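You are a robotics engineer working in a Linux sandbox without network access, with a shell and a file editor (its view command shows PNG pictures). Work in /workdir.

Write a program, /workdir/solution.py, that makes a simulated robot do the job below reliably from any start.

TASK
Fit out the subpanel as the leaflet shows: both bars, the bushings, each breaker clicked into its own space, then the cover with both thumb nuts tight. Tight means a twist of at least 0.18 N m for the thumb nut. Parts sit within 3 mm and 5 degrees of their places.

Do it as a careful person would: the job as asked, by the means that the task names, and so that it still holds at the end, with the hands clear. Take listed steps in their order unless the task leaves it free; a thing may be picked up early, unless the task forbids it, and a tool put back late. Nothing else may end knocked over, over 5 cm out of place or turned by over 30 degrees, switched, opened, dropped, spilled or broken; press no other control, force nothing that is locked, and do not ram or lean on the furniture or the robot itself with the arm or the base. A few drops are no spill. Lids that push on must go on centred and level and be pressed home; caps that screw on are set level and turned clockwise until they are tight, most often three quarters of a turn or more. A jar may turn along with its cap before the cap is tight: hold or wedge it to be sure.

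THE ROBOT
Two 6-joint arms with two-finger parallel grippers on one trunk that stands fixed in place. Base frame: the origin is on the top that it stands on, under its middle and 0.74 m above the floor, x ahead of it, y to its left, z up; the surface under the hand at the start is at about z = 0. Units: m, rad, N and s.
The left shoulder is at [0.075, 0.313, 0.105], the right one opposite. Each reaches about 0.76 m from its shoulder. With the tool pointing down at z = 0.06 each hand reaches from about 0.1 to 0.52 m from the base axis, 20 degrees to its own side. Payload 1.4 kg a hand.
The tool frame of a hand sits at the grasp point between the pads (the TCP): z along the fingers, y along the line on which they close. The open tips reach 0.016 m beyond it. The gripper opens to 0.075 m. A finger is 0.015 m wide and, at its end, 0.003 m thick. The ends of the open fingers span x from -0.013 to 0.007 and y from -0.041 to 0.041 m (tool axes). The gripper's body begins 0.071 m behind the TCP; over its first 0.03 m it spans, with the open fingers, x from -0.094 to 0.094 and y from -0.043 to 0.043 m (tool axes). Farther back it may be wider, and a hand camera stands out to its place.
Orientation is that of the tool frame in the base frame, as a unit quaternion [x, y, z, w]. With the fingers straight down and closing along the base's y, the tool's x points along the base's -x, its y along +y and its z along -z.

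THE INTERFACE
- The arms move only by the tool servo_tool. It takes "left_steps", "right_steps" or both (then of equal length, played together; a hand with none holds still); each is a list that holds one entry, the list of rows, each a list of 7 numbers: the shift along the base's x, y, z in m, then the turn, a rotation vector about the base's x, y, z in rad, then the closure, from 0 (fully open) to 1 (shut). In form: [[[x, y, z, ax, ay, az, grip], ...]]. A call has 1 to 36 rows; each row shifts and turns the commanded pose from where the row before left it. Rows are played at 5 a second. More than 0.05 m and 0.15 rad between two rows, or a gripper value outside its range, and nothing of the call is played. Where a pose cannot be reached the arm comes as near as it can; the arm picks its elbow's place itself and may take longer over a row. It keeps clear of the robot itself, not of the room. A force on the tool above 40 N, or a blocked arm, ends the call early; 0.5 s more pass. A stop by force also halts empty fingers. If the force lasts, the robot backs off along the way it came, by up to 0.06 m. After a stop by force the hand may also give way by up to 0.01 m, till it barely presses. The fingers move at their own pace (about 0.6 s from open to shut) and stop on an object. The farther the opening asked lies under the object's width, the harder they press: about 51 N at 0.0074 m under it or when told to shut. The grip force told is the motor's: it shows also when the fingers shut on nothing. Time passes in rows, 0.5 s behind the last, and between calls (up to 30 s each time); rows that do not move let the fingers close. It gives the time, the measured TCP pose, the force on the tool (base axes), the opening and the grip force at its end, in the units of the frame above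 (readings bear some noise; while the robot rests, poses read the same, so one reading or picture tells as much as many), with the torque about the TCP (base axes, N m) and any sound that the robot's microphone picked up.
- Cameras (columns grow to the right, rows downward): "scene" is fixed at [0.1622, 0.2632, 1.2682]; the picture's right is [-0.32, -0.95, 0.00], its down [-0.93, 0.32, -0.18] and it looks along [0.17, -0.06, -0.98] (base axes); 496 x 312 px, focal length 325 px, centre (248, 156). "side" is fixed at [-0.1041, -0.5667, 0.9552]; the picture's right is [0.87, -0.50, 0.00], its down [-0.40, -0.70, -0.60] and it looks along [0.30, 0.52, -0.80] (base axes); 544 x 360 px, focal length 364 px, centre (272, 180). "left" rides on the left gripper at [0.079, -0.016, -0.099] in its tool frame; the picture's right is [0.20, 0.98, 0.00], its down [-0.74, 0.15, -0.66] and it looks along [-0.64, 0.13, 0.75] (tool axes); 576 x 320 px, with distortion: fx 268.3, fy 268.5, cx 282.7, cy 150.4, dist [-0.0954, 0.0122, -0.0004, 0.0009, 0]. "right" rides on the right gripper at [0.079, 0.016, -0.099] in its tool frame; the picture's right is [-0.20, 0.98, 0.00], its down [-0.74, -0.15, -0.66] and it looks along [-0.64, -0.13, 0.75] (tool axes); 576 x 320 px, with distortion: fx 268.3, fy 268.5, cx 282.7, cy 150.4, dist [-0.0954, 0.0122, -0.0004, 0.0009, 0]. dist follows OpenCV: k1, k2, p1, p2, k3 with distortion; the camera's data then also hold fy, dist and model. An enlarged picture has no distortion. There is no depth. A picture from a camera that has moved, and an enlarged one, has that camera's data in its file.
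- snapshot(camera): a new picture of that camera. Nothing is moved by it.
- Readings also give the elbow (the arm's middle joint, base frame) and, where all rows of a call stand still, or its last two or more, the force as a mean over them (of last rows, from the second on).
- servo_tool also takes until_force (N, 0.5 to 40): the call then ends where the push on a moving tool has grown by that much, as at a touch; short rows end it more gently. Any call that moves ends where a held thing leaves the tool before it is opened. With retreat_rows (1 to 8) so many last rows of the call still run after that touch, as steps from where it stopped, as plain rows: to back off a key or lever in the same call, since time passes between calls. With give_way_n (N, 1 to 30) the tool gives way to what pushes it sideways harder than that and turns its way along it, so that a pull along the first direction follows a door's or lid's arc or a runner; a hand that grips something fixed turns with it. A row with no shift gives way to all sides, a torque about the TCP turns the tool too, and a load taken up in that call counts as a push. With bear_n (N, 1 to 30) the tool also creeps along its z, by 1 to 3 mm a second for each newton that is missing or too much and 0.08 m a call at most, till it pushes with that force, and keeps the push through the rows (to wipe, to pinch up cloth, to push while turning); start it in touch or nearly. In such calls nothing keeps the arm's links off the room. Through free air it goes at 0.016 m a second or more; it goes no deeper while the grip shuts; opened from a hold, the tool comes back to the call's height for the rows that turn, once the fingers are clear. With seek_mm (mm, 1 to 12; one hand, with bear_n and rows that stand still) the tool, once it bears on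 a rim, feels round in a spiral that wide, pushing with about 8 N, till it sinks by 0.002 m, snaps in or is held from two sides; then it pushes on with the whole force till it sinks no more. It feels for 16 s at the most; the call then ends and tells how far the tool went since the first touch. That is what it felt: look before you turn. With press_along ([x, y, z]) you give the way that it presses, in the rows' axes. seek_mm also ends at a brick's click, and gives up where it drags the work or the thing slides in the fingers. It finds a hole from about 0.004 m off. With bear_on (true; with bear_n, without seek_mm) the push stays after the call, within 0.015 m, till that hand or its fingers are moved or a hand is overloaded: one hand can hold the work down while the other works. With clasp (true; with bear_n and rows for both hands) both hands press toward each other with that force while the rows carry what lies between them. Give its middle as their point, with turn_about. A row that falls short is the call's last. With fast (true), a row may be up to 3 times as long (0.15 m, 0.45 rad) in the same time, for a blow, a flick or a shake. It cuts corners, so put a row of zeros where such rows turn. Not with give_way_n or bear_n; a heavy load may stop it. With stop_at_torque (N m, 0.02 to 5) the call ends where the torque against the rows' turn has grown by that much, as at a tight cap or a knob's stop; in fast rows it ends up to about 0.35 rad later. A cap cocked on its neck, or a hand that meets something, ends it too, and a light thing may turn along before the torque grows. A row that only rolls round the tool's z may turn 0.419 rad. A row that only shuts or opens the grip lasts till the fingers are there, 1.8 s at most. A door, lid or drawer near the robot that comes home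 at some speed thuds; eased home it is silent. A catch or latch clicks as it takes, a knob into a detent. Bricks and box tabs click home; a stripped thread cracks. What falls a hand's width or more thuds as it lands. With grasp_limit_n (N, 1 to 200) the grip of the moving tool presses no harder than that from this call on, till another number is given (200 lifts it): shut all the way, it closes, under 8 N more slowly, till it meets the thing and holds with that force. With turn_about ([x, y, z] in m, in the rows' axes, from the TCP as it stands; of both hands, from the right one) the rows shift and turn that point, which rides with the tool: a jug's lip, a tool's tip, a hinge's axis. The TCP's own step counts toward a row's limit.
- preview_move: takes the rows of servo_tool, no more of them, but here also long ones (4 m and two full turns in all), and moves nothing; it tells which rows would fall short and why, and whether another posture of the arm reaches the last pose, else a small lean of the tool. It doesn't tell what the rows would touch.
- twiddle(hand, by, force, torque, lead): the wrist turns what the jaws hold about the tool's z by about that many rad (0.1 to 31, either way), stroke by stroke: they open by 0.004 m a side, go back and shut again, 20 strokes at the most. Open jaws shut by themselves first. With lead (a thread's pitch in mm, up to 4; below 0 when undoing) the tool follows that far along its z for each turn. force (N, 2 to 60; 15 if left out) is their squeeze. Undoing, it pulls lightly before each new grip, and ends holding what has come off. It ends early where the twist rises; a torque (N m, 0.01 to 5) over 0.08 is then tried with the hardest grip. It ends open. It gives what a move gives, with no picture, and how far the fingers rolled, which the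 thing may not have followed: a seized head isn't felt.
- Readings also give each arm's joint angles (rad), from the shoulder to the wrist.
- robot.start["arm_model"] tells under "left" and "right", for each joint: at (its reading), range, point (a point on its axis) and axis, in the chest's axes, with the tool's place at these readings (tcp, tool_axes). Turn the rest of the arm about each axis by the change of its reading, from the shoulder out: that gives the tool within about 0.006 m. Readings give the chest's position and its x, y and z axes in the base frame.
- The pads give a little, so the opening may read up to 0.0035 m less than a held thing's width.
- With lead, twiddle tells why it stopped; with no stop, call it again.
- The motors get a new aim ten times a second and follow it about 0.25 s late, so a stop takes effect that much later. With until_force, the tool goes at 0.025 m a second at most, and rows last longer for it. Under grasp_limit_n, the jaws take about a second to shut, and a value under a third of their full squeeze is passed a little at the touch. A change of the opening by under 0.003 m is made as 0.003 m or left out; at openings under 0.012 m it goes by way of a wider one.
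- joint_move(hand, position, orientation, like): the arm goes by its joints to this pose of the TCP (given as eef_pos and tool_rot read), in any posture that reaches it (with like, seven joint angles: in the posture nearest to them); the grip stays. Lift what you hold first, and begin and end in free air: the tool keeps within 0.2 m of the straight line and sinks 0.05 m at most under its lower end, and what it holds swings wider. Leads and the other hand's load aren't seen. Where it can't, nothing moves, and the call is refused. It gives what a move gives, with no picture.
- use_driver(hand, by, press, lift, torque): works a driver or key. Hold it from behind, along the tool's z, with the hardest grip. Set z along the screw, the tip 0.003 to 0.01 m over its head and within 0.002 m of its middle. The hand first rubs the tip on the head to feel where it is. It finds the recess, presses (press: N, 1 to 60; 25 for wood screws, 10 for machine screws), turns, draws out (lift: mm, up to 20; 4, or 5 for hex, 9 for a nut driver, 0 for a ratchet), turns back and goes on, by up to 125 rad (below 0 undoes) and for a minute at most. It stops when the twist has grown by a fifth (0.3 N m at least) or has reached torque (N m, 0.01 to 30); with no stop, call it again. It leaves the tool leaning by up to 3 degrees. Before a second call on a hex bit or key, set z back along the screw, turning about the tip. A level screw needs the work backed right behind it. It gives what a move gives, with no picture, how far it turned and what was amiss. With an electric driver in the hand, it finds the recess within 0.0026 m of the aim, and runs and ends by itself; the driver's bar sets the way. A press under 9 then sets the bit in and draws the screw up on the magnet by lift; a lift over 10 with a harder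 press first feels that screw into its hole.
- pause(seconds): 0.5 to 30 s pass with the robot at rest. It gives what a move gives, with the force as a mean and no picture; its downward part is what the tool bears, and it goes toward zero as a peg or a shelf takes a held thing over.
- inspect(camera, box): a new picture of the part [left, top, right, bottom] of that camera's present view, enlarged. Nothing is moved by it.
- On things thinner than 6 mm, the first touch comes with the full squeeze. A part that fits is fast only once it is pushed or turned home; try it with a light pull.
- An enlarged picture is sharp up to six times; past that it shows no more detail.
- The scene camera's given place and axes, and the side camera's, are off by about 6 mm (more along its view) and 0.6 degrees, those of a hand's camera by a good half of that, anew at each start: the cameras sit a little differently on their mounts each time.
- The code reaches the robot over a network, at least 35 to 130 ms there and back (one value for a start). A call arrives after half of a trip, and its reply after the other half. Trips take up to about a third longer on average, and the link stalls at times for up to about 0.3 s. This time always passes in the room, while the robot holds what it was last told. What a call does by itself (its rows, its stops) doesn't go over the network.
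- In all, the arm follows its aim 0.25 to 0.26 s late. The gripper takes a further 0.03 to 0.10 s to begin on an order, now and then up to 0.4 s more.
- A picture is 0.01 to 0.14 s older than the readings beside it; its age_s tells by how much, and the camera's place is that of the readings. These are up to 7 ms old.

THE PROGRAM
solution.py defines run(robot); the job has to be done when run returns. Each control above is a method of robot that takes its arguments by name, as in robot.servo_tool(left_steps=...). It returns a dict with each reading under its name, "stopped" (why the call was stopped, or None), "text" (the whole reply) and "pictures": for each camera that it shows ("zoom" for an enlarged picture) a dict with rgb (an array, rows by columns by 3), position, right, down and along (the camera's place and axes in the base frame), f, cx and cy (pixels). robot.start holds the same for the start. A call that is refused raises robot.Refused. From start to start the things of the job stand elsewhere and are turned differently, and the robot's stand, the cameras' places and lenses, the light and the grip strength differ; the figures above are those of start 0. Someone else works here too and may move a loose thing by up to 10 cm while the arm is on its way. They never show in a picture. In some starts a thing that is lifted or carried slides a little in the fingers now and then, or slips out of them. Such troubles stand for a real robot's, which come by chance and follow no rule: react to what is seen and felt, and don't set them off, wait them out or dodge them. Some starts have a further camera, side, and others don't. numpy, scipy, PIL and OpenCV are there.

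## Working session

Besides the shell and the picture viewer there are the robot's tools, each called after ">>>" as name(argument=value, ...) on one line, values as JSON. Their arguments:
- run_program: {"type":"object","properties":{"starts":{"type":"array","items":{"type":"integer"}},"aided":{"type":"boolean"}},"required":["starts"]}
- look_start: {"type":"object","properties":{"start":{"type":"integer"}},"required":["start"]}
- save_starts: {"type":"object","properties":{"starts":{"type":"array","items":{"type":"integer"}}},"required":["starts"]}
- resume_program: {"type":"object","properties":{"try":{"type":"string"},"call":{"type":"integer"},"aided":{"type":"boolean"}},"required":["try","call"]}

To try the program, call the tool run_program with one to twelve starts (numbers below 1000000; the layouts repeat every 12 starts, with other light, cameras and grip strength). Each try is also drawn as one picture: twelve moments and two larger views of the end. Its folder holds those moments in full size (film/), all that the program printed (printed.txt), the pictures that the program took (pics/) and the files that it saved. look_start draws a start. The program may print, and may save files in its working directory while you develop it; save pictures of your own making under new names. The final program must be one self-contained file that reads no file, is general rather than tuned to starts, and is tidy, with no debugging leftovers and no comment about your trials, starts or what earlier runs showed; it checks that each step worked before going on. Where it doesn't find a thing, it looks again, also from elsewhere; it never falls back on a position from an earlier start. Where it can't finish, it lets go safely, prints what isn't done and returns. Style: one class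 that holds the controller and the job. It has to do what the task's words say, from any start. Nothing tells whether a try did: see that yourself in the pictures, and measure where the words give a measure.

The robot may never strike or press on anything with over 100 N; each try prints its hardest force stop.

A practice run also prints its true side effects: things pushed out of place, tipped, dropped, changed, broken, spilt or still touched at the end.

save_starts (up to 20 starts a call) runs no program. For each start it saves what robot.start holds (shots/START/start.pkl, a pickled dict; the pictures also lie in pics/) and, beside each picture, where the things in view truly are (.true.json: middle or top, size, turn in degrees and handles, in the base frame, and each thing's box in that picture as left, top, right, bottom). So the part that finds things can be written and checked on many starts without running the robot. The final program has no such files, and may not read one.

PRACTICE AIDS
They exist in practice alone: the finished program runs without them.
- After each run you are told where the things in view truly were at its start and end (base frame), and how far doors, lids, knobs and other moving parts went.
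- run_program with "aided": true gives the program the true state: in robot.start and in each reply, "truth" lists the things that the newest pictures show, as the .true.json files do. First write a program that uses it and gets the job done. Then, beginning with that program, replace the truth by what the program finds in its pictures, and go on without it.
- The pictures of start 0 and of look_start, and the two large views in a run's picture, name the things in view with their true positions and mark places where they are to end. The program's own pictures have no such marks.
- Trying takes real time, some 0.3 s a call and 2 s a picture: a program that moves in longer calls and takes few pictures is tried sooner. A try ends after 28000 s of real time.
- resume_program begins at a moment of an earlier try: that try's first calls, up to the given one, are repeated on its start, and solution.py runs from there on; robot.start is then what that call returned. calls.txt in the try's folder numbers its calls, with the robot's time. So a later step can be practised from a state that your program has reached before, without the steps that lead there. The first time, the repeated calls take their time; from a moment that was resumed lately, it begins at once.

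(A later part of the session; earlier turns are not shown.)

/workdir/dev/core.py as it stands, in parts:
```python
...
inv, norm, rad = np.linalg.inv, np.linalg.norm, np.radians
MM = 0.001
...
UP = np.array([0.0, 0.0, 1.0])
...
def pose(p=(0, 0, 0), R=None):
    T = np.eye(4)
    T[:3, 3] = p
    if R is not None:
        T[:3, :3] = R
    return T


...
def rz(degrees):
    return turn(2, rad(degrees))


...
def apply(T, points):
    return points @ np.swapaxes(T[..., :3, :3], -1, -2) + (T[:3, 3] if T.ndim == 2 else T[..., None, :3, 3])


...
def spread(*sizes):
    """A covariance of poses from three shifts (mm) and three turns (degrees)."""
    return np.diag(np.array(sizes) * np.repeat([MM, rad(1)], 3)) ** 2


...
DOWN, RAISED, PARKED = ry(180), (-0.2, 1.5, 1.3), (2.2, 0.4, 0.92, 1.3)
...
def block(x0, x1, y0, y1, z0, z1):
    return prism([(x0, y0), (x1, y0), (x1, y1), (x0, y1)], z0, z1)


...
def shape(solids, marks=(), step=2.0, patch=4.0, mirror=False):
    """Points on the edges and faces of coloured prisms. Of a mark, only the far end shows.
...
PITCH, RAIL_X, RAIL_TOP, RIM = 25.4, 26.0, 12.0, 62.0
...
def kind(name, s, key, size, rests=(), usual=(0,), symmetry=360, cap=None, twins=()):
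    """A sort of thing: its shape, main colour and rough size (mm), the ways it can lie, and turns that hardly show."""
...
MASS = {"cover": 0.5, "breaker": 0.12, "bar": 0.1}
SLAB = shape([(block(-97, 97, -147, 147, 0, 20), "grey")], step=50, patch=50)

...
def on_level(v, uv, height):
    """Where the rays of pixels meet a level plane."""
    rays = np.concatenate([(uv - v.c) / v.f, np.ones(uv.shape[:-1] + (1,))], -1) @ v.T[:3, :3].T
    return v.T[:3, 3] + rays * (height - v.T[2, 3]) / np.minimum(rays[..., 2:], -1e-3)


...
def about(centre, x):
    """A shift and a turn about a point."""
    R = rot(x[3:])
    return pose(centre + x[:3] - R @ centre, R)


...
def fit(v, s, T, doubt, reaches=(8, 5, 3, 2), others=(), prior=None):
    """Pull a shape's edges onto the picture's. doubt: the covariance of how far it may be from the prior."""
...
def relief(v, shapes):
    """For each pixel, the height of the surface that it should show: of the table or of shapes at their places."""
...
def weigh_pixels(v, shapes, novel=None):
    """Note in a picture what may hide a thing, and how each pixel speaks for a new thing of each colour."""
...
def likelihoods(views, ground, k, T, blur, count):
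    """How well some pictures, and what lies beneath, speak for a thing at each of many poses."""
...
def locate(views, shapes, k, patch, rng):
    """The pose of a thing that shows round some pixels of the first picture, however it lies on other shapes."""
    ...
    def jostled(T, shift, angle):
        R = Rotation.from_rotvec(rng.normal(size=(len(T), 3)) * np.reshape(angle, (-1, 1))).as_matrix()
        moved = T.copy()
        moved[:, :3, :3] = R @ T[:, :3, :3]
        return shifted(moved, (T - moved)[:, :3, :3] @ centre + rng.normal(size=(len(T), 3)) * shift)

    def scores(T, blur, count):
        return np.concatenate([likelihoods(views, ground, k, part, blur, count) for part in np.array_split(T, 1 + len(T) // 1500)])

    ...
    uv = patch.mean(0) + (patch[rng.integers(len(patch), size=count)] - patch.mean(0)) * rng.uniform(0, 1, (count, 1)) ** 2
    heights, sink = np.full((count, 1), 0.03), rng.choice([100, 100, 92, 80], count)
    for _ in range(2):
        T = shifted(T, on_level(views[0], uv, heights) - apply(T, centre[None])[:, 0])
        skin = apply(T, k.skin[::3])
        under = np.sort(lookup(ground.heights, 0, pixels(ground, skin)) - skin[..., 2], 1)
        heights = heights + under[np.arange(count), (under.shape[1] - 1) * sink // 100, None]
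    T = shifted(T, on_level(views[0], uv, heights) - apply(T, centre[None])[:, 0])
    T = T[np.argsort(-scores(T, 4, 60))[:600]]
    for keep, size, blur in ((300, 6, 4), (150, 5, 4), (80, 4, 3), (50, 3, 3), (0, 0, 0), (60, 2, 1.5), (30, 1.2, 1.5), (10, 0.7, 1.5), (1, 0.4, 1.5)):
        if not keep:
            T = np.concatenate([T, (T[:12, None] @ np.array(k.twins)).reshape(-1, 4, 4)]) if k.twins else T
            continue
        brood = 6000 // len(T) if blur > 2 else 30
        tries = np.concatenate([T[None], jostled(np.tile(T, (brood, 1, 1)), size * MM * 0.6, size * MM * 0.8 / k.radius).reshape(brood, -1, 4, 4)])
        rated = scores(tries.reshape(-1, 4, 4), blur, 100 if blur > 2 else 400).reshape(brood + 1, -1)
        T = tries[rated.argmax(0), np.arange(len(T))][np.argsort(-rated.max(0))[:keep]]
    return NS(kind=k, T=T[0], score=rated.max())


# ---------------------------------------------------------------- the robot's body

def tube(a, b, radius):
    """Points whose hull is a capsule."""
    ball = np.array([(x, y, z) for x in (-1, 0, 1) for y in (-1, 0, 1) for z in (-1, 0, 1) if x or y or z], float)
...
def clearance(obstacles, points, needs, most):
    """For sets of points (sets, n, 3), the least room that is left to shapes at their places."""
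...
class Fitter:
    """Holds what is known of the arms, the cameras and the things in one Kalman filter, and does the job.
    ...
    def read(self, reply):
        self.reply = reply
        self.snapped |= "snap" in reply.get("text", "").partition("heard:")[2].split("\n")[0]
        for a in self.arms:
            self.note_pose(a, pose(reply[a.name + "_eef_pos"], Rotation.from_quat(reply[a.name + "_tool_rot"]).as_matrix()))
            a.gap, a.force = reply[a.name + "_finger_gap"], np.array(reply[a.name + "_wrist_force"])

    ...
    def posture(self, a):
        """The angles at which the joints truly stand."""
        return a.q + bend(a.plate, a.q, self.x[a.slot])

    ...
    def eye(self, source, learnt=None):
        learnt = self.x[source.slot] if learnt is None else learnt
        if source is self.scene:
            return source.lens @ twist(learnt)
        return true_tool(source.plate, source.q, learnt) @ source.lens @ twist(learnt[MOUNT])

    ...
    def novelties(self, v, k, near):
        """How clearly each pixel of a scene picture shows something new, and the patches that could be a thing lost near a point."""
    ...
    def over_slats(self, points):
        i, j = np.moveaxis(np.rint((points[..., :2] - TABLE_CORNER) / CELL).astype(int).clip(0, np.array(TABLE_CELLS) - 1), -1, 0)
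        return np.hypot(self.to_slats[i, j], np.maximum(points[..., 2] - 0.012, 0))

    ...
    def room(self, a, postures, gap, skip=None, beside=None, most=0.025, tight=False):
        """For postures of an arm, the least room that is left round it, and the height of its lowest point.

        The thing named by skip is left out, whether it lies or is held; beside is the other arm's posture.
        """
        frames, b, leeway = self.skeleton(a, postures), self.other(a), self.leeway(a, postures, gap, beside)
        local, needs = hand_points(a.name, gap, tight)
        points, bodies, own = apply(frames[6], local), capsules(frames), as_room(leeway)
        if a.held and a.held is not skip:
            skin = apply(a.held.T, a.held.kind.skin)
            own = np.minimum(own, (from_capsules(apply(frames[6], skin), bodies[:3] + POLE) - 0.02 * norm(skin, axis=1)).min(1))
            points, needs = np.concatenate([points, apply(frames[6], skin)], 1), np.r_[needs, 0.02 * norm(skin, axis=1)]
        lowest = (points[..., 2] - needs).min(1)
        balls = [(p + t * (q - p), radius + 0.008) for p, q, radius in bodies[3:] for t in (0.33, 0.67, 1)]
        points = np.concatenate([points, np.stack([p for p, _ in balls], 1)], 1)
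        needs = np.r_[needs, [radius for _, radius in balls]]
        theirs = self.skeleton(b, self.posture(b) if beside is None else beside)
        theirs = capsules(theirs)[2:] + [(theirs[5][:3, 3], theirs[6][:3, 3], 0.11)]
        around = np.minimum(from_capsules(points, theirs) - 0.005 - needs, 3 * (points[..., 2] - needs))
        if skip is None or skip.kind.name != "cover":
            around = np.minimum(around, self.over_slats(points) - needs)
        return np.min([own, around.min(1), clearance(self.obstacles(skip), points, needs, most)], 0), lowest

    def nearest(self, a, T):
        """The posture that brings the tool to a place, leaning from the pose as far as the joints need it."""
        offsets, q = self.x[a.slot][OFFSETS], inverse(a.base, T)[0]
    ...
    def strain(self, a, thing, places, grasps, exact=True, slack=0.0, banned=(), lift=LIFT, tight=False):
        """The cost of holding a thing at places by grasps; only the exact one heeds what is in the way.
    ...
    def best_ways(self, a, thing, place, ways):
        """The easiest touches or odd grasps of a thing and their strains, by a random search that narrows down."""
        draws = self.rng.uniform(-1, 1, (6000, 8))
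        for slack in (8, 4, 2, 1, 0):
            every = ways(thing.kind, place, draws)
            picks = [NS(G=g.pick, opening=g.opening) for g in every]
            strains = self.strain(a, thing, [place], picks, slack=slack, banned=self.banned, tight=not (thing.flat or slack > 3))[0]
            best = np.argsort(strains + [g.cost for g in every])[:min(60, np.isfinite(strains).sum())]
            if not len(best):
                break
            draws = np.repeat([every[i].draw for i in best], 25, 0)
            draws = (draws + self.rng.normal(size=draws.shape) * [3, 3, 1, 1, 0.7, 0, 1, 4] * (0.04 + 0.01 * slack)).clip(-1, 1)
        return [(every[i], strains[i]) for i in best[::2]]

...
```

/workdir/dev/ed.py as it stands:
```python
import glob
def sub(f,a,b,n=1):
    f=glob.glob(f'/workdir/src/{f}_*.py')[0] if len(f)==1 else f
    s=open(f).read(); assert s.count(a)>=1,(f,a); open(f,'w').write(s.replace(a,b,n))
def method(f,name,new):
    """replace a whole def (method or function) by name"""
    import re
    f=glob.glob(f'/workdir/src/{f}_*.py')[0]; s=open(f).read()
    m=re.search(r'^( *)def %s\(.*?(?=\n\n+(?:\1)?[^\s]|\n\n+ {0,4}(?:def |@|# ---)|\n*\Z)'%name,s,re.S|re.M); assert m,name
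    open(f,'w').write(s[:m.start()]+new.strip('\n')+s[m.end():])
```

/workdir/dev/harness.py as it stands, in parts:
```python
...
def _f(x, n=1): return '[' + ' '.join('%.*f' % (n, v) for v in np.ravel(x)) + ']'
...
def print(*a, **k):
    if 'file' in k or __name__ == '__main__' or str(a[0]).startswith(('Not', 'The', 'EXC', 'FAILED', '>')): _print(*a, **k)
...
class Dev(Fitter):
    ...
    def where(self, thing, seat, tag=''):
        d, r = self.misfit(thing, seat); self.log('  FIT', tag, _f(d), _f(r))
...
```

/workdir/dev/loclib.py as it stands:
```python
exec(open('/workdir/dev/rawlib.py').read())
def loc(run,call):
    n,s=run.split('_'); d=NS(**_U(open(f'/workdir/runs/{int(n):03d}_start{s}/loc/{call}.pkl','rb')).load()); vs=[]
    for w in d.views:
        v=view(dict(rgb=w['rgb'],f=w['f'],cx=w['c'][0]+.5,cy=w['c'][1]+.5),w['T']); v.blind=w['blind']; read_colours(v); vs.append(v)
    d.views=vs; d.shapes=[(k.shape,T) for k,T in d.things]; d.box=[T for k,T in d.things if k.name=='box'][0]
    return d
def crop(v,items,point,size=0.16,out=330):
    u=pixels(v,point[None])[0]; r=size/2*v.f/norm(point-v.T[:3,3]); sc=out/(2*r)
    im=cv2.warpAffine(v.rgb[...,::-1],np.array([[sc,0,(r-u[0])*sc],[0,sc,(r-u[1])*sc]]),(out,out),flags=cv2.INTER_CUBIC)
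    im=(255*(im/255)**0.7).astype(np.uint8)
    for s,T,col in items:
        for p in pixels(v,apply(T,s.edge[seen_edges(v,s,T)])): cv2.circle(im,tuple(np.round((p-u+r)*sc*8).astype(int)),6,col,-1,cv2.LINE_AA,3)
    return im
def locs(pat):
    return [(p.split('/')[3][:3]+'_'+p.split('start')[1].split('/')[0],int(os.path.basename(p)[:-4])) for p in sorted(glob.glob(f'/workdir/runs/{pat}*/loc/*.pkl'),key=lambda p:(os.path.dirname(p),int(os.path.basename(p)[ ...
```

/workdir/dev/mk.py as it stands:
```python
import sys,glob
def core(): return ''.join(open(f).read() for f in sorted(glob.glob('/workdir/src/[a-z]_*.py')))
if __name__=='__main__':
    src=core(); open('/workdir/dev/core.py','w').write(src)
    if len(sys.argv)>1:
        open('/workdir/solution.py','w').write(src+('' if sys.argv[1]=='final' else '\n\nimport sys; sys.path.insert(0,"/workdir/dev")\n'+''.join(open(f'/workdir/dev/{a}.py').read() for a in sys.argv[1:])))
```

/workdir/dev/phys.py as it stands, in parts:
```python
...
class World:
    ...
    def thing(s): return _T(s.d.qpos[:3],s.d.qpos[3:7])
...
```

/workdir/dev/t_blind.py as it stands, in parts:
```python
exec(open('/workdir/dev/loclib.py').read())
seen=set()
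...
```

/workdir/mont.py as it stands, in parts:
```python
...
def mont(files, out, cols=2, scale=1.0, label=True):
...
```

```bash
cd /workdir/dev; cat > e4.py <<'EOF'
exec(open('ed.py').read())
sub('b','''SLAB = shape([(block(-97, 97, -147, 147, 0, 20), "grey")], step=50, patch=50)''','''SLAB = shape([(block(-95, 95, -145, 145, 0, RIM), "grey")], step=50, patch=50)''')
sub('g','''        if skip is None or skip.kind.name != "cover":
            around = np.minimum(around, self.over_slats(points) - needs)
''','''        if skip is None or skip.kind.name != "cover":
            around = np.minimum(around, self.over_slats(points) - needs)
        if self.box is not None:
            outside = (np.abs(apply(inv(self.box.T), frames[6][:, :3, 3])[:, :2]) > (0.105, 0.15)).any(1)
            own = np.minimum(own, np.where(outside, clearance([(SLAB, self.box.T, 0)], points, needs, most), most))
''')
sub('g','''The thing named by skip is left out, whether it lies or is held; beside is the other arm's posture.
''','''The thing named by skip is left out, whether it lies or is held; beside is the other arm's posture.
        To a hand outside the box, that counts as solid.
''')
sub('g','''            picks = [NS(G=g.pick, opening=g.opening) for g in every]
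            strains = self.strain(a, thing, [place], picks, slack=slack, banned=self.banned, tight=not (thing.flat or slack > 3))[0]
''','''            strain = partial(self.strain, a, thing, [place], banned=self.banned, tight=not (thing.flat or slack > 3))
            strains = strain([NS(G=g.pick, opening=g.opening) for g in every], slack=slack)[0]
            free = np.flatnonzero(np.isfinite(strains) & (ways is odd_grasps))
            closed = strain([NS(G=every[i].pick, opening=every[i].width) for i in free], slack=slack + 1)[0]
            strains[free[np.isinf(closed)]] = np.inf
''')
EOF
python3 e4.py; L=../runs/057_start304/log.txt; awk '$1>=437 && $1<=600' $L | grep -v "obs [bync][oeulb][a-z]* T\|PIC\|obs co\|obs wh\|obs nu\|TEXT\|RECOVER" | awk '!($3=="mv" && $5>12)' | cut -c1-150 | head -90
```

```text
 437   561   LOCATE orange breaker score 2.00 [15 97 53] up [-0.1 0.7 0.7] true-err [3 -11 -0] tilt 15 cpu 6
 437   561   ADOPT orange breaker [257 -226 27] up [-0.1 0.7 0.7] score 2.00
 437   561 TAKE orange breaker right axis 0  lean 36 [257 -226 27]
 440   578   mv r 1 [-174.5 -639.5 224.3] miss [0.4 0.1 -0.8][0.0 -0.1 0.0] F [1 -1 2] gap 49.6    
 442   586   obs orbr T True n420 m0.45 s1 [1.0 0.0 -0.1][1.6 -1.5 -2.4]  true-err [4 -11 -0] tilt 15
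 442   586   FLIP orange breaker
 442   586   REPLAN
 442   586 TAKE orange breaker right axis 0  lean 23 [257 -226 27]
 443   588   mv r 6 [258.9 -186.9 124.2] miss [1.2 -1.0 -1.0][-0.5 -0.3 -0.4] F [1 0 -0] gap 49.6    
 444   588   obs orbr T True n393 m0.47 s5 [-0.6 -1.7 -2.2][-3.4 -1.9 -2.3]  true-err [3 -12 -1] tilt 15
 445   588   obs orbr T True n395 m0.37 s3 [-0.2 0.0 0.3][-0.3 -1.5 -0.6]  true-err [3 -12 -1] tilt 15
 446   590   mv r 2 [256.5 -186.1 103.0] miss [-1.3 0.1 1.3][0.2 0.7 0.6] F [0 -2 0] gap 65.6  {'until_force': 22}  
 447   591   mv r 2 [257.5 -188.1 88.8] miss [-1.8 -1.6 3.0][-0.3 0.7 -0.1] F [-0 3 6] gap 66.0  {'until_force': 20}  
 448   592   mv r 1 [254.7 -191.2 87.9] miss [-4.8 -4.8 1.9][-1.2 1.2 -0.2] F [-1 1 7] gap 66.0  {'until_force': 20}  
 449   592   mv r 1 [252.0 -192.9 86.4] miss [-8.3 -6.6 6.1][-2.2 2.0 -0.1] F [-1 4 13] gap 66.0    
 450   593   mv r 2 [252.3 -193.1 85.6] miss [-7.8 -6.8 5.4][-1.6 2.2 -0.2] F [-2 7 20] gap 66.0    
 450   593 !! TROUBLE fitting the orange breaker RuntimeError('the right hand was held up: None')
 461   602   obs orbr T True n512 m0.51 s3 [0.7 -0.4 -1.5][1.5 -1.7 -0.0]  true-err [3 -12 -1] tilt 14
 461   602 TAKE orange breaker right axis 0  lean 9 [256 -227 26]
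 462   604   mv r 1 [-174.2 -639.3 224.9] miss [-0.1 0.0 0.1][0.0 0.1 -0.1] F [0 1 0] gap 49.6    
 464   611   obs orbr T True n357 m0.45 s18 [-2.0 -2.8 -2.1][-0.0 0.1 -5.0]  true-err [2 -14 -2] tilt 14
 465   611   obs orbr T True n347 m0.32 s13 [-0.0 -0.3 0.1][0.5 -0.8 -3.8]  true-err [1 -14 -2] tilt 14
 466   613   mv r 3 [254.3 -193.6 100.1] miss [-2.0 -0.7 -0.6][-0.1 -0.1 0.4] F [1 1 1] gap 65.6  {'until_force': 22}  
 467   615   mv r 2 [257.3 -192.8 89.9] miss [-0.6 0.6 5.2][0.3 0.1 -0.3] F [0 -1 5] gap 65.6  {'until_force': 20} stopped in row 2 (right hand): the 
 467   615 !! TROUBLE fitting the orange breaker RuntimeError("the right hand was held up: stopped in row 2 (right hand): the force on the tool change
 468   616   mv r 3 [258.0 -192.0 119.0] miss [0.6 0.9 -0.9][-0.0 -0.2 0.1] F [1 -1 -1] gap 65.6    
 478   623   obs orbr T True n518 m0.51 s1 [0.5 0.8 -0.2][0.1 0.2 -0.2]  true-err [2 -14 -2] tilt 15
 478   623 TAKE orange breaker right axis 0  lean 8 [253 -228 25]
 479   626   mv r 1 [-172.4 -638.5 224.5] miss [-0.4 -0.4 0.0][-0.1 -0.0 0.0] F [0 0 0] gap 49.6    
 481   632   obs orbr T True n411 m0.35 s1 [0.2 0.9 -0.2][-0.2 -0.1 1.3]  true-err [2 -13 -2] tilt 15
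 482   632   obs orbr T False n395 m0.28 s4 [-0.4 0.6 -0.8][-0.4 0.0 0.1]  true-err [2 -13 -2] tilt 15
 483   634   mv r 3 [256.2 -189.5 101.2] miss [-0.7 0.7 0.3][0.1 0.1 -0.0] F [2 1 1] gap 65.6  {'until_force': 22}  
 484   636   mv r 2 [256.4 -192.8 88.1] miss [-2.2 -2.1 3.0][-0.6 0.6 0.0] F [-1 1 8] gap 66.0  {'until_force': 20}  
 485   636   mv r 1 [254.1 -194.9 87.0] miss [-4.5 -4.3 1.8][-0.7 1.1 -0.1] F [-2 2 12] gap 66.0  {'until_force': 20}  
 486   637   mv r 1 [249.9 -195.7 83.2] miss [-9.5 -4.9 3.8][-0.8 1.9 0.1] F [-0 4 31] gap 65.6    
 487   638   mv r 1 [250.3 -196.0 80.9] miss [-9.2 -5.2 1.3][-1.4 2.2 -0.1] F [-3 3 34] gap 66.0    
 487   638 !! TROUBLE fitting the orange breaker RuntimeError('the right hand was held up: None')
 498   646   obs orbr T True n518 m0.54 s2 [0.7 1.3 -0.1][0.1 0.2 0.7]  true-err [2 -14 -3] tilt 15
 498   646 TAKE orange breaker right axis 0  lean 20 [254 -227 24]
 499   649   mv r 1 [-172.7 -637.1 225.7] miss [0.3 -1.2 2.1][-0.1 0.2 0.0] F [1 2 -1] gap 49.6    
 501   656   obs orbr T True n350 m0.37 s4 [-0.2 -1.4 0.2][0.7 0.1 -2.9]  true-err [2 -15 -3] tilt 15
 502   656   obs orbr T False n343 m0.27 s10 [0.3 -1.0 0.6][-0.3 0.4 -2.9]  true-err [2 -15 -3] tilt 15
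 503   658   mv r 2 [256.3 -194.7 98.8] miss [-0.2 -0.4 -0.4][-0.1 -0.2 0.6] F [0 2 0] gap 65.6  {'until_force': 22}  
 504   659   mv r 2 [257.4 -194.3 89.8] miss [-0.9 0.7 6.6][0.1 -0.2 0.2] F [-2 -2 4] gap 65.6  {'until_force': 20} stopped in row 2 (right hand): the
 504   659 !! TROUBLE fitting the orange breaker RuntimeError("the right hand was held up: stopped in row 2 (right hand): the force on the tool change
 505   660   mv r 3 [257.6 -195.0 118.4] miss [0.3 -0.7 -1.4][0.0 0.0 -0.1] F [0 -1 -1] gap 65.6    
 515   667   obs orbr T True n516 m0.49 s1 [0.6 1.0 -0.4][0.1 -0.0 0.7]  true-err [2 -14 -3] tilt 15
 515   667 TAKE orange breaker left axis 0  lean 29 [253 -227 24]
 516   670   mv l 1 [-176.1 648.8 226.5] miss [0.0 -0.1 0.0][0.0 -0.0 0.0] F [0 -0 1] gap 49.6    
 519   680   obs orbr T True n311 m0.30 s12 [-0.2 0.4 -0.4][0.5 0.5 7.3]  true-err [2 -14 -3] tilt 15
 520   680   obs orbr T False n308 m0.20 s14 [0.7 0.7 -0.1][0.3 0.1 4.2]  true-err [2 -14 -3] tilt 15
 521   682   mv l 2 [258.6 -183.3 96.3] miss [-0.2 0.1 0.3][-0.0 -0.3 -0.6] F [0 -0 0] gap 65.6  {'until_force': 22}  
 522   683   mv l 2 [259.7 -184.1 86.8] miss [-0.8 -0.3 7.1][-0.5 -0.1 0.1] F [1 -0 10] gap 65.6  {'until_force': 20}  
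 523   684   mv l 1 [258.1 -185.9 85.1] miss [-2.3 -2.0 5.5][-1.2 1.0 -0.3] F [1 2 13] gap 65.6  {'until_force': 20}  
 524   685   mv l 1 [252.2 -190.9 82.1] miss [-8.9 -6.8 8.9][-2.5 2.4 -0.7] F [-2 5 22] gap 66.0    
 525   686   mv l 2 [254.2 -188.9 78.2] miss [-6.9 -4.9 4.6][-1.2 2.3 -0.3] F [-3 5 26] gap 66.0    
 525   686 !! TROUBLE fitting the orange breaker RuntimeError('the left hand was held up: None')
 537   697   obs orbr T True n516 m0.52 s3 [0.8 1.3 0.3][0.1 -0.1 0.2]  true-err [2 -12 -3] tilt 15
 537   697 TAKE orange breaker left axis 0  lean 41 [255 -226 24]
 538   700   mv l 1 [-175.5 651.3 232.6] miss [-0.5 0.4 1.9][0.1 0.2 0.1] F [1 -2 -2] gap 49.6    
 541   709   obs orbr T True n282 m0.43 s9 [2.3 0.7 0.4][0.0 -0.5 5.0]  true-err [4 -12 -3] tilt 15
 542   709   obs orbr T False n274 m0.27 s10 [0.9 1.2 0.4][0.2 -0.8 2.0]  true-err [4 -12 -3] tilt 15
 543   711   mv l 2 [259.1 -181.0 95.7] miss [-0.9 0.3 1.7][-0.2 0.1 -0.6] F [1 -1 1] gap 65.6  {'until_force': 22}  
 544   712   mv l 2 [259.8 -187.2 86.9] miss [-1.9 -5.1 9.6][-2.1 0.4 -0.2] F [-1 1 7] gap 66.0  {'until_force': 20}  
 545   714   mv l 1 [258.7 -188.2 85.3] miss [-3.0 -6.1 8.0][-2.4 0.6 -0.6] F [-0 1 12] gap 66.0  {'until_force': 20}  
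 545   714 !! TROUBLE fitting the orange breaker RuntimeError('the left hand was held up: None')
 557   725   obs orbr T True n511 m0.49 s2 [0.3 1.4 0.4][0.0 0.1 0.5]  true-err [6 -6 -4] tilt 9
 557   725 TAKE orange breaker left axis 0  lean 53 [258 -226 24]
 558   728   mv l 1 [-177.7 650.5 230.2] miss [0.5 0.4 0.9][0.1 0.1 0.1] F [2 -1 -2] gap 49.6    
 561   738   obs orbr T False n225 m0.27 s2 [-1.7 0.1 0.0][-0.0 0.1 -0.4]  true-err [6 -6 -4] tilt 9
 561   738 !! TROUBLE fitting the orange breaker RuntimeError('the orange breaker is not where it was')
 573   751   mv l 1 [-177.0 647.6 227.1] miss [1.0 -0.9 -3.0][-0.3 -0.2 -0.2] F [-1 2 1] gap 74.8    
 580   773   LOCATE orange breaker score 1.94 [10 104 52] up [0.1 0.0 1.0] true-err [1 1 -2] tilt 9 cpu 6
 580   773   ADOPT orange breaker [251 -197 18] up [0.1 0.0 1.0] score 1.94
 580   773 TAKE orange breaker right axis 0  lean 10 [251 -197 18]
 583   790   mv r 1 [-174.0 -637.4 226.9] miss [-0.2 -0.1 -0.5][0.1 -0.1 -0.2] F [2 2 -2] gap 49.6    
 585   797   obs orbr T True n401 m0.80 s1 [-1.6 -0.3 1.7][-1.5 1.3 -1.0]  true-err [-1 1 -1] tilt 9
 585   797   FLIP orange breaker
 585   797   REPLAN
 585   797 TAKE orange breaker right axis 0  lean 12 [249 -198 19]
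 586   799   mv r 5 [262.9 -197.3 128.8] miss [0.1 0.3 -0.4][0.6 -0.3 1.0] F [-0 -0 -0] gap 49.6    
 587   799   obs orbr T True n400 m0.79 s0 [-0.0 -0.5 0.7][-0.1 0.2 -0.1]  true-err [-1 0 -0] tilt 9
 588   799   obs orbr T True n402 m0.76 s0 [0.0 -0.1 -0.1][-0.3 0.3 0.0]  true-err [-1 0 -1] tilt 9
 589   801   mv r 2 [259.6 -197.2 109.2] miss [-0.6 0.0 2.2][-0.2 0.3 0.1] F [1 -1 1] gap 65.6  {'until_force': 22}  
 590   803   mv r 2 [257.6 -197.0 91.3] miss [-0.6 -0.2 0.3][-0.3 0.2 0.2] F [-1 -0 0] gap 65.6  {'until_force': 20}  
 591   803   mv r 1 [258.2 -196.4 84.0] miss [0.8 0.3 -0.9][-0.1 0.0 0.0] F [-0 1 1] gap 65.6    
 592   804   mv r 1 [257.8 -197.1 84.2] miss [0.4 -0.4 -0.6][-0.1 0.0 -0.1] F [2 2 -0] gap 65.6    
 593   806   mv r 1 [257.7 -197.0 84.4] miss [0.0 0.1 0.2][0.1 -0.1 -0.3] F [0 -0 0] gap 39.6    
 594   807   mv r 2 [261.9 -195.2 98.2] miss [2.1 2.4 -3.5][0.6 -0.6 -0.2] F [0 0 -3] gap 39.6    
 595   808   mv r 2 [270.9 -192.0 113.8] miss [0.6 1.2 -0.3][0.4 -0.4 -0.1] F [-2 -2 -3] gap 39.6    
```

```bash
cd /workdir/dev; export OMP_NUM_THREADS=1 OPENBLAS_NUM_THREADS=1; python3 mk.py >/dev/null; cat > t_seed.py <<'EOF'
exec(open('/workdir/dev/loclib.py').read())
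def prep(d):
    F=Fitter.__new__(Fitter); F.backdrop=d.backdrop.astype(np.float32); F.silhouettes=lambda v:d.sil
    novel,_=F.novelties(d.views[0],d.k,np.zeros(3))
    for w in d.views: weigh_pixels(w,d.shapes,novel if w is d.views[0] else None)
def err(d,T):
    c=apply(T,d.k.shape.centre); tr=[t for t in d.truth if d.k.name in t['name'].replace('double ','')]
    if not tr: return '?'
    t=min(tr,key=lambda t:norm(c-t['centre'])); return '%2.0fmm %3.0f/%3s'%(norm(c-t['centre'])/MM,np.degrees(np.arccos(T[2,2].clip(-1,1))),t['tilt'])
if __name__=='__main__':
  for n,(run,call) in enumerate(locs('05')):
    if n%2!=int(sys.argv[1]): continue
    d=loc(run,call); prep(d); out=[]
    for seed in range(4):
        f=locate(d.views,d.shapes,d.k,d.patch,np.random.default_rng(seed)); out.append('%.2f %s'%(f.score,err(d,f.T)))
    print(run,call,d.k.name[:6],'was %.2f %s'%(d.score,err(d,d.T)),'|',' | '.join(out),flush=True)
EOF
(python3 t_seed.py 0 > /tmp/b0 & python3 t_seed.py 1 > /tmp/b1; wait); cat /tmp/b0 /tmp/b1 | sort
```

```text
055_1000 663 white  was 2.92  6mm  83/ 85 | 2.92  5mm  85/ 85 | 2.98  5mm  84/ 85 | 2.98  5mm  83/ 85 | 2.97  5mm  83/ 85
056_2006 951 cover was 4.81  1mm  19/ 19 | 4.88  1mm  18/ 19 | 4.27  3mm  16/ 19 | 4.54  3mm  20/ 19 | 4.78  1mm  18/ 19
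057_301 411 yellow was 2.68  4mm  98/103 | 2.62  3mm  98/103 | 2.65  3mm  97/103 | 2.63  5mm  97/103 | 2.67  4mm  98/103
057_301 446 yellow was 2.74  4mm  98/103 | 2.76  2mm 100/103 | 2.81  4mm  99/103 | 2.78  4mm  98/103 | 2.75  4mm  98/103
057_304 437 orange was 2.00 12mm  42/ 15 | 2.04 12mm  42/ 15 | 1.97 11mm  41/ 15 | 2.06 12mm  43/ 15 | 2.06 12mm  42/ 15
057_304 580 orange was 1.94  2mm   7/  9 | 1.93  2mm   6/  9 | 2.00  1mm   6/  9 | 1.95  1mm   7/  9 | 1.87  7mm  23/  9
057_308 349 orange was 1.69  9mm   4/  0 | 1.83  9mm   5/  0 | 1.76  8mm   4/  0 | 1.71 37mm 101/  0 | 1.70 38mm 101/  0
057_308 92 neutra was 1.76  9mm 171/  0 | 1.75 10mm 170/  0 | 1.76 10mm 170/  0 | 1.76 10mm 170/  0 | 1.78  9mm 174/  0
057_310 670 orange was 3.06  3mm 138/139 | 3.08  3mm 138/139 | 3.07  3mm 137/139 | 3.08  3mm 138/139 | 3.07  3mm 138/139
```

```bash
cd /workdir/dev; export OMP_NUM_THREADS=1 OPENBLAS_NUM_THREADS=1; cat > t_show.py <<'EOF'
exec(open('/workdir/dev/t_seed.py').read().split("if __name__")[0])
ims=[]
for run,call in [('57_304',437),('57_308',349),('57_301',411),('57_308',92)]:
    d=loc(run,call); c=apply(d.T,d.k.shape.centre)
    ims+=[crop(v,[(d.k.shape,d.T,(0,255,0))],c,0.15,380) for v in d.views]
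mont.mont(ims,'/workdir/v/a.png',4,1)
EOF
python3 t_show.py; sed -n '/^def fit/,/^def /p' ../src/c_view.py
```

```text
def fit(v, s, T, doubt, reaches=(8, 5, 3, 2), others=(), prior=None):
    """Pull a shape's edges onto the picture's. doubt: the covariance of how far it may be from the prior."""
    prior, weight = T if prior is None else prior, inv(doubt)
    for reach in reaches:
        i = seen_edges(v, s, T, others)
        if len(i) < 12:
            return NS(T=T, match=0.0, count=0, info=np.zeros((6, 6)))
        uv, n = edge_normals(v, s, T, i)
        offset, strength = steps_across(v, uv, n, reach)
        trust, rows = strength ** 2 / (strength ** 2 + 49), np.arange(len(i))
        for again in range(4):
            world, centre = apply(T, s.edge[i]), apply(T, s.centre)
            now = ((pixels(v, world) - uv) * n).sum(1)
            scale = max(reach / (1.5 + again), 0.7)
            j = (trust * np.sqrt(strength + 5) / (1 + ((offset - now[:, None]) / scale) ** 2)).argmax(1)
            miss = offset[rows, j] - now
            w = trust[rows, j] / (1 + (miss / scale) ** 2) ** 2 / 4
            J = (n[:, :, None] * pixel_rates(v, world, centre)).sum(1)
            info = J.T @ (J * w[:, None])
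            T = about(centre, np.linalg.solve(info + weight, J.T @ (w * miss) - weight @ apart(s, T, prior))) @ T
    return NS(T=T, match=float((trust[rows, j] * (np.abs(miss) < 1.2)).mean()), count=len(i), info=info)


def strokes(v, blur):
```

View /workdir/v/a.png

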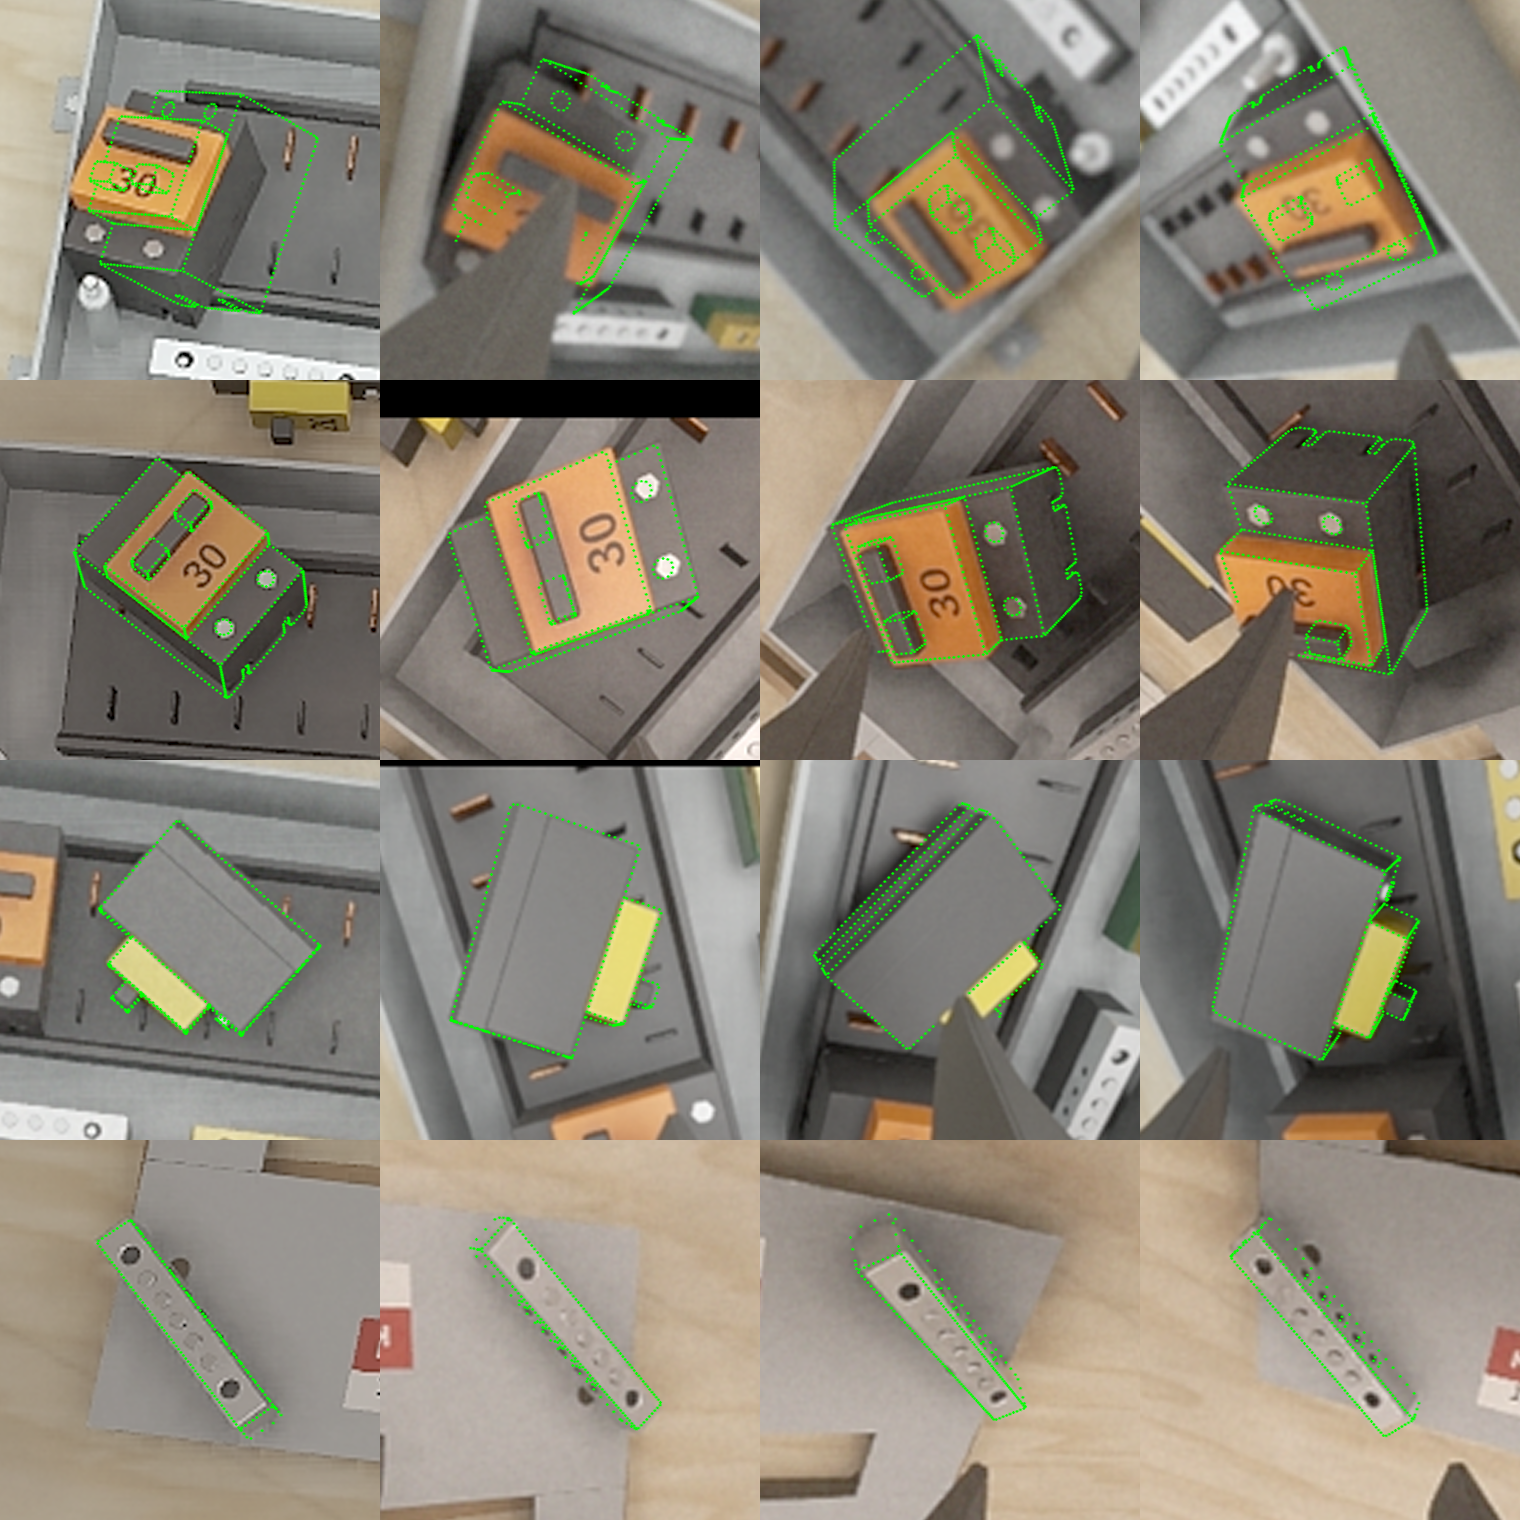

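```bash
cd /workdir/dev; export OMP_NUM_THREADS=1 OPENBLAS_NUM_THREADS=1; cat > t_loc2.py <<'EOF'
exec(open('/workdir/dev/t_seed.py').read().split("if __name__")[0])
d=loc('57_304',437); prep(d); k=d.k; T0=loc('57_304',580).T@rz(180)
middle=on_level(d.views[0],d.patch.mean(0),0.03)
ground=NS(T=pose(middle*[1,1,0]+30*UP)@DOWN,f=20000,c=np.array([170,170]),blind=np.zeros((340,340),np.uint8)); ground.heights=relief(ground,d.shapes)
rng=np.random.default_rng(0)
def opt(T,blur,cnt):
    for size in (6,4,4,3,3,2,2,1,1,.5):
        c=apply(T,k.shape.centre); Ts=np.array([T]+[about(c,rng.normal(size=6)*size*MM*np.repeat([.6,.8/k.radius],3))@T for _ in range(300)])
        s=likelihoods(d.views,ground,k,Ts,blur,cnt); T=Ts[s.argmax()]
    return T,s.max()
for nm,T in (('found',d.T),('true',T0),('true flipped',T0@rz(180))):
  for blur,cnt in ((4,100),(1.5,400)):
    T1,s=opt(T,blur,cnt); g=likelihoods([],ground,k,T1[None],blur,cnt)[0]
    print(nm,blur,'%.2f'%s,err(d,T1),'ground %.2f'%g,'views',_f([likelihoods([v],ground,k,T1[None],blur,cnt)[0]-g for v in d.views],2),'match',_f([fit(v,k.shape,T1,spread(1.5,1.5,1.5,1.5,1.5,1.5),(3,2),d.shapes).match for v in d.views],2))
EOF
python3 t_loc2.py
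```

```text
found 4 3.36  9mm  41/ 15 ground -0.04 views [1.96 0.18 0.50 0.77] match [0.44 0.41 0.35 0.40]
found 1.5 2.07 12mm  43/ 15 ground -0.00 views [1.70 0.05 0.09 0.24] match [0.42 0.38 0.37 0.43]
true 4 2.98  5mm   7/ 15 ground -0.00 views [1.46 0.65 0.25 0.62] match [0.69 0.66 0.69 0.62]
true 1.5 2.23  2mm  15/ 15 ground -0.00 views [1.45 0.29 0.23 0.25] match [0.85 0.80 0.80 0.83]
true flipped 4 3.09  3mm  13/ 15 ground -0.00 views [1.46 0.57 0.43 0.62] match [0.75 0.45 0.67 0.57]
true flipped 1.5 2.18  1mm  15/ 15 ground -0.00 views [1.47 0.18 0.27 0.27] match [0.77 0.62 0.70 0.70]
```

```bash
cd /workdir/dev; export OMP_NUM_THREADS=1 OPENBLAS_NUM_THREADS=1; cp core.py core_old.py; cat > e5.py <<'EOF'
exec(open('ed.py').read())
s=open('/workdir/src/d_find.py').read(); i=s.index('    T = T[np.argsort(-scores(T, 4, 60))[:600]]')
s=s[:i]+'''    T = T[np.argsort(-scores(T, 4, 60))[:600]]
    for keep, size, blur in ((300, 6, 4), (150, 5, 4), (90, 4, 3), (60, 3, 3), (40, 2, 1.5), (12, 1.2, 1.5), (99, 1.2, 1.5), (24, 0.6, 1.5)):
        brood = 6000 // len(T) if blur > 2 else 30
        tries = np.concatenate([T[None], jostled(np.tile(T, (brood, 1, 1)), size * MM * 0.6, size * MM * 0.8 / k.radius).reshape(brood, -1, 4, 4)])
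        rated = scores(tries.reshape(-1, 4, 4), blur, 100 if blur > 2 else 400).reshape(brood + 1, -1)
        T, rated = tries[rated.argmax(0), np.arange(len(T))], rated.max(0)
        marks = apply(T, centre + k.radius * np.eye(3))
        outdone = ((norm(marks - marks[:, None], axis=3).max(2) < 0.25 * k.radius) & (rated > rated[:, None])).any(1)
        best = np.argsort(outdone - rated)[:keep]
        T, rated = T[best], rated[best]
        if keep == 12:
            T = (T[:, None] @ np.array([np.eye(4), *k.twins])).reshape(-1, 4, 4)
    fits = [[fit(v, k.shape, each, spread(*[1.5] * 6), (3, 2), shapes) for v in views] for each in T]
    rated += [4 * sum((f.match - 0.5) * f.count for f in row) / (50 + sum(f.count for f in row)) for row in fits]
    return NS(kind=k, T=T[rated.argmax()], score=rated.max())
'''
open('/workdir/src/d_find.py','w').write(s)
EOF
python3 e5.py; python3 mk.py; cat > t_all.py <<'EOF'
exec(open('/workdir/dev/t_seed.py').read().split("if __name__")[0])
for n,(run,call) in enumerate(locs('0')):
    if n%2!=int(sys.argv[1]): continue
    try: d=loc(run,call); prep(d)
    except Exception as e: continue
    t=time.time(); f=locate(d.views,d.shapes,d.k,d.patch,np.random.default_rng(1))
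    print(run,call,d.k.name[:6],'was %.1f %s'%(d.score,err(d,d.T)),'| %.1f %s'%(f.score,err(d,f.T)),'%.0fs'%(time.time()-t),flush=True)
EOF
(python3 t_all.py 0 > /tmp/b0 & python3 t_all.py 1 > /tmp/b1; wait); cat /tmp/b0 /tmp/b1 | sort
```

```text
042_161 1285 white  was -0.4 581mm  96/ 90 | -1.7 578mm 138/ 90 6s
042_161 382 ground was 2.5  4mm   7/  0 | 3.7  2mm   3/  0 7s
042_161 831 bushin was -0.5 442mm  70/  0 | -1.3 439mm  21/  0 6s
042_161 837 bushin was 1.8  2mm   4/  0 | 3.0  3mm   4/  0 6s
042_161 856 bushin was -0.4 442mm 112/  0 | -1.1 441mm  24/  0 6s
042_161 862 bushin was 3.1  6mm  93/  0 | 4.2  4mm   4/  0 6s
043_156 137 neutra was 1.8 14mm 165/114 | 2.2  3mm  74/114 6s
043_156 89 neutra was 1.7 10mm 166/117 | 2.1  2mm 167/117 7s
043_158 277 bushin was 4.2  3mm 135/ 43 | 4.9  4mm 135/ 43 6s
043_161 115 neutra was 0.5 576mm 170/ 87 | -0.3 576mm 169/ 87 6s
043_161 121 neutra was 0.7  4mm 112/ 87 | 1.4  5mm 110/ 87 6s
043_161 182 neutra was 0.2 538mm  80/ 90 | -0.6 552mm 104/ 90 6s
043_161 188 neutra was 0.7  3mm  66/ 90 | 1.4  3mm  89/ 90 6s
043_161 194 neutra was 0.5 442mm  98/ 90 | 0.5 429mm 102/ 90 6s
043_161 250 neutra was 0.3 539mm  71/ 90 | -0.6 555mm  86/ 90 6s
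043_161 256 neutra was 0.8 37mm 143/ 90 | 1.0 37mm 160/ 90 7s
043_161 272 neutra was 0.2 527mm  74/ 90 | -0.5 554mm  69/ 90 6s
043_161 278 neutra was 0.6 49mm 114/ 90 | 0.2 27mm 165/ 90 7s
043_161 284 neutra was 0.4 442mm 113/ 90 | -0.1 442mm 117/ 90 6s
043_161 339 neutra was 0.6 76mm  17/ 90 | 1.2  5mm 113/ 90 7s
043_161 345 neutra was 0.3 454mm 172/ 90 | -0.3 447mm 121/ 90 7s
043_161 404 neutra was 0.2 576mm 114/ 90 | -0.3 579mm  98/ 90 6s
043_161 410 neutra was 0.8 54mm 119/ 90 | 1.4  4mm 114/ 90 6s
043_161 416 neutra was 0.4 442mm 117/ 90 | 0.0 441mm 120/ 90 6s
043_161 90 neutra was 0.0 528mm  98/ 91 | -0.9 569mm 113/ 91 6s
043_164 101 neutra was 0.4 13mm  96/ 90 | 0.6 15mm  86/ 90 6s
043_164 107 neutra was -0.4 495mm 162/ 90 | -1.9 485mm  96/ 90 6s
045_1008 425 yellow was 3.6  3mm  95/108 | 4.2  1mm  95/108 7s
045_1008 801 yellow was 2.8  0mm 129/130 | 3.4  1mm 132/130 8s
045_1008 937 white  was 2.7  1mm 120/121 | 3.6  1mm 120/121 7s
045_202 1152 nut was -0.0 ? | -1.0 ? 5s
045_202 1223 nut was -0.3 ? | -1.2 ? 5s
045_202 1319 nut was -0.3 ? | -1.2 ? 5s
045_202 659 blue b was 2.9  2mm  91/ 90 | 3.9  3mm  89/ 90 7s
045_202 859 yellow was 2.6  5mm  57/ 47 | 3.0  5mm  58/ 47 7s
048_1000 1018 white  was 1.1 96mm  92/  0 | 0.9 81mm  87/  0 7s
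048_1000 1048 white  was 1.0 93mm  79/  0 | 0.8 85mm  96/  0 7s
048_1000 266 bushin was 4.5  6mm  94/ 95 | 5.5  6mm  93/ 95 6s
048_1000 416 bushin was 5.2  7mm  98/ 90 | 6.4  7mm  98/ 90 6s
048_1000 520 orange was 2.2  4mm  44/ 40 | 2.9  4mm  46/ 40 7s
048_1000 956 white  was 1.1 95mm  91/  0 | 0.8 86mm  91/  0 7s
048_1000 988 white  was 1.1 96mm  91/  0 | 0.8 93mm  97/  0 7s
048_2001 1099 nut was 2.3  2mm  16/  0 | 3.2  3mm   9/  0 5s
048_2006 268 bushin was 5.1  1mm  93/ 90 | 6.2  1mm  93/ 90 6s
048_214 229 neutra was 0.7  3mm  89/ 90 | 1.2  3mm  91/ 90 6s
048_226 1283 nut was -0.3 578mm  81/  0 | -0.0 579mm 100/  0 5s
048_3003 260 ground was 2.4  3mm   2/ 90 | 3.8  3mm 177/ 90 7s
048_3003 92 neutra was 3.5  7mm 171/ 72 | 4.7  4mm 170/ 72 7s
055_1000 663 white  was 2.9  6mm  83/ 85 | 4.0  6mm  84/ 85 7s
056_2006 951 cover was 4.8  1mm  19/ 19 | 5.9  1mm  18/ 19 9s
057_301 411 yellow was 2.7  4mm  98/103 | 3.4  4mm 103/103 7s
057_301 446 yellow was 2.7  4mm  98/103 | 3.7  4mm  99/103 6s
057_304 437 orange was 2.0 12mm  42/ 15 | 3.3  2mm  15/ 15 8s
057_304 580 orange was 1.9  2mm   7/  9 | 3.1  1mm  10/  9 7s
057_308 349 orange was 1.7  9mm   4/  0 | 1.4 11mm  14/  0 7s
057_308 92 neutra was 1.8  9mm 171/  0 | 2.5  9mm 172/  0 6s
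057_310 670 orange was 3.1  3mm 138/139 | 4.1  3mm 137/139 7s
```

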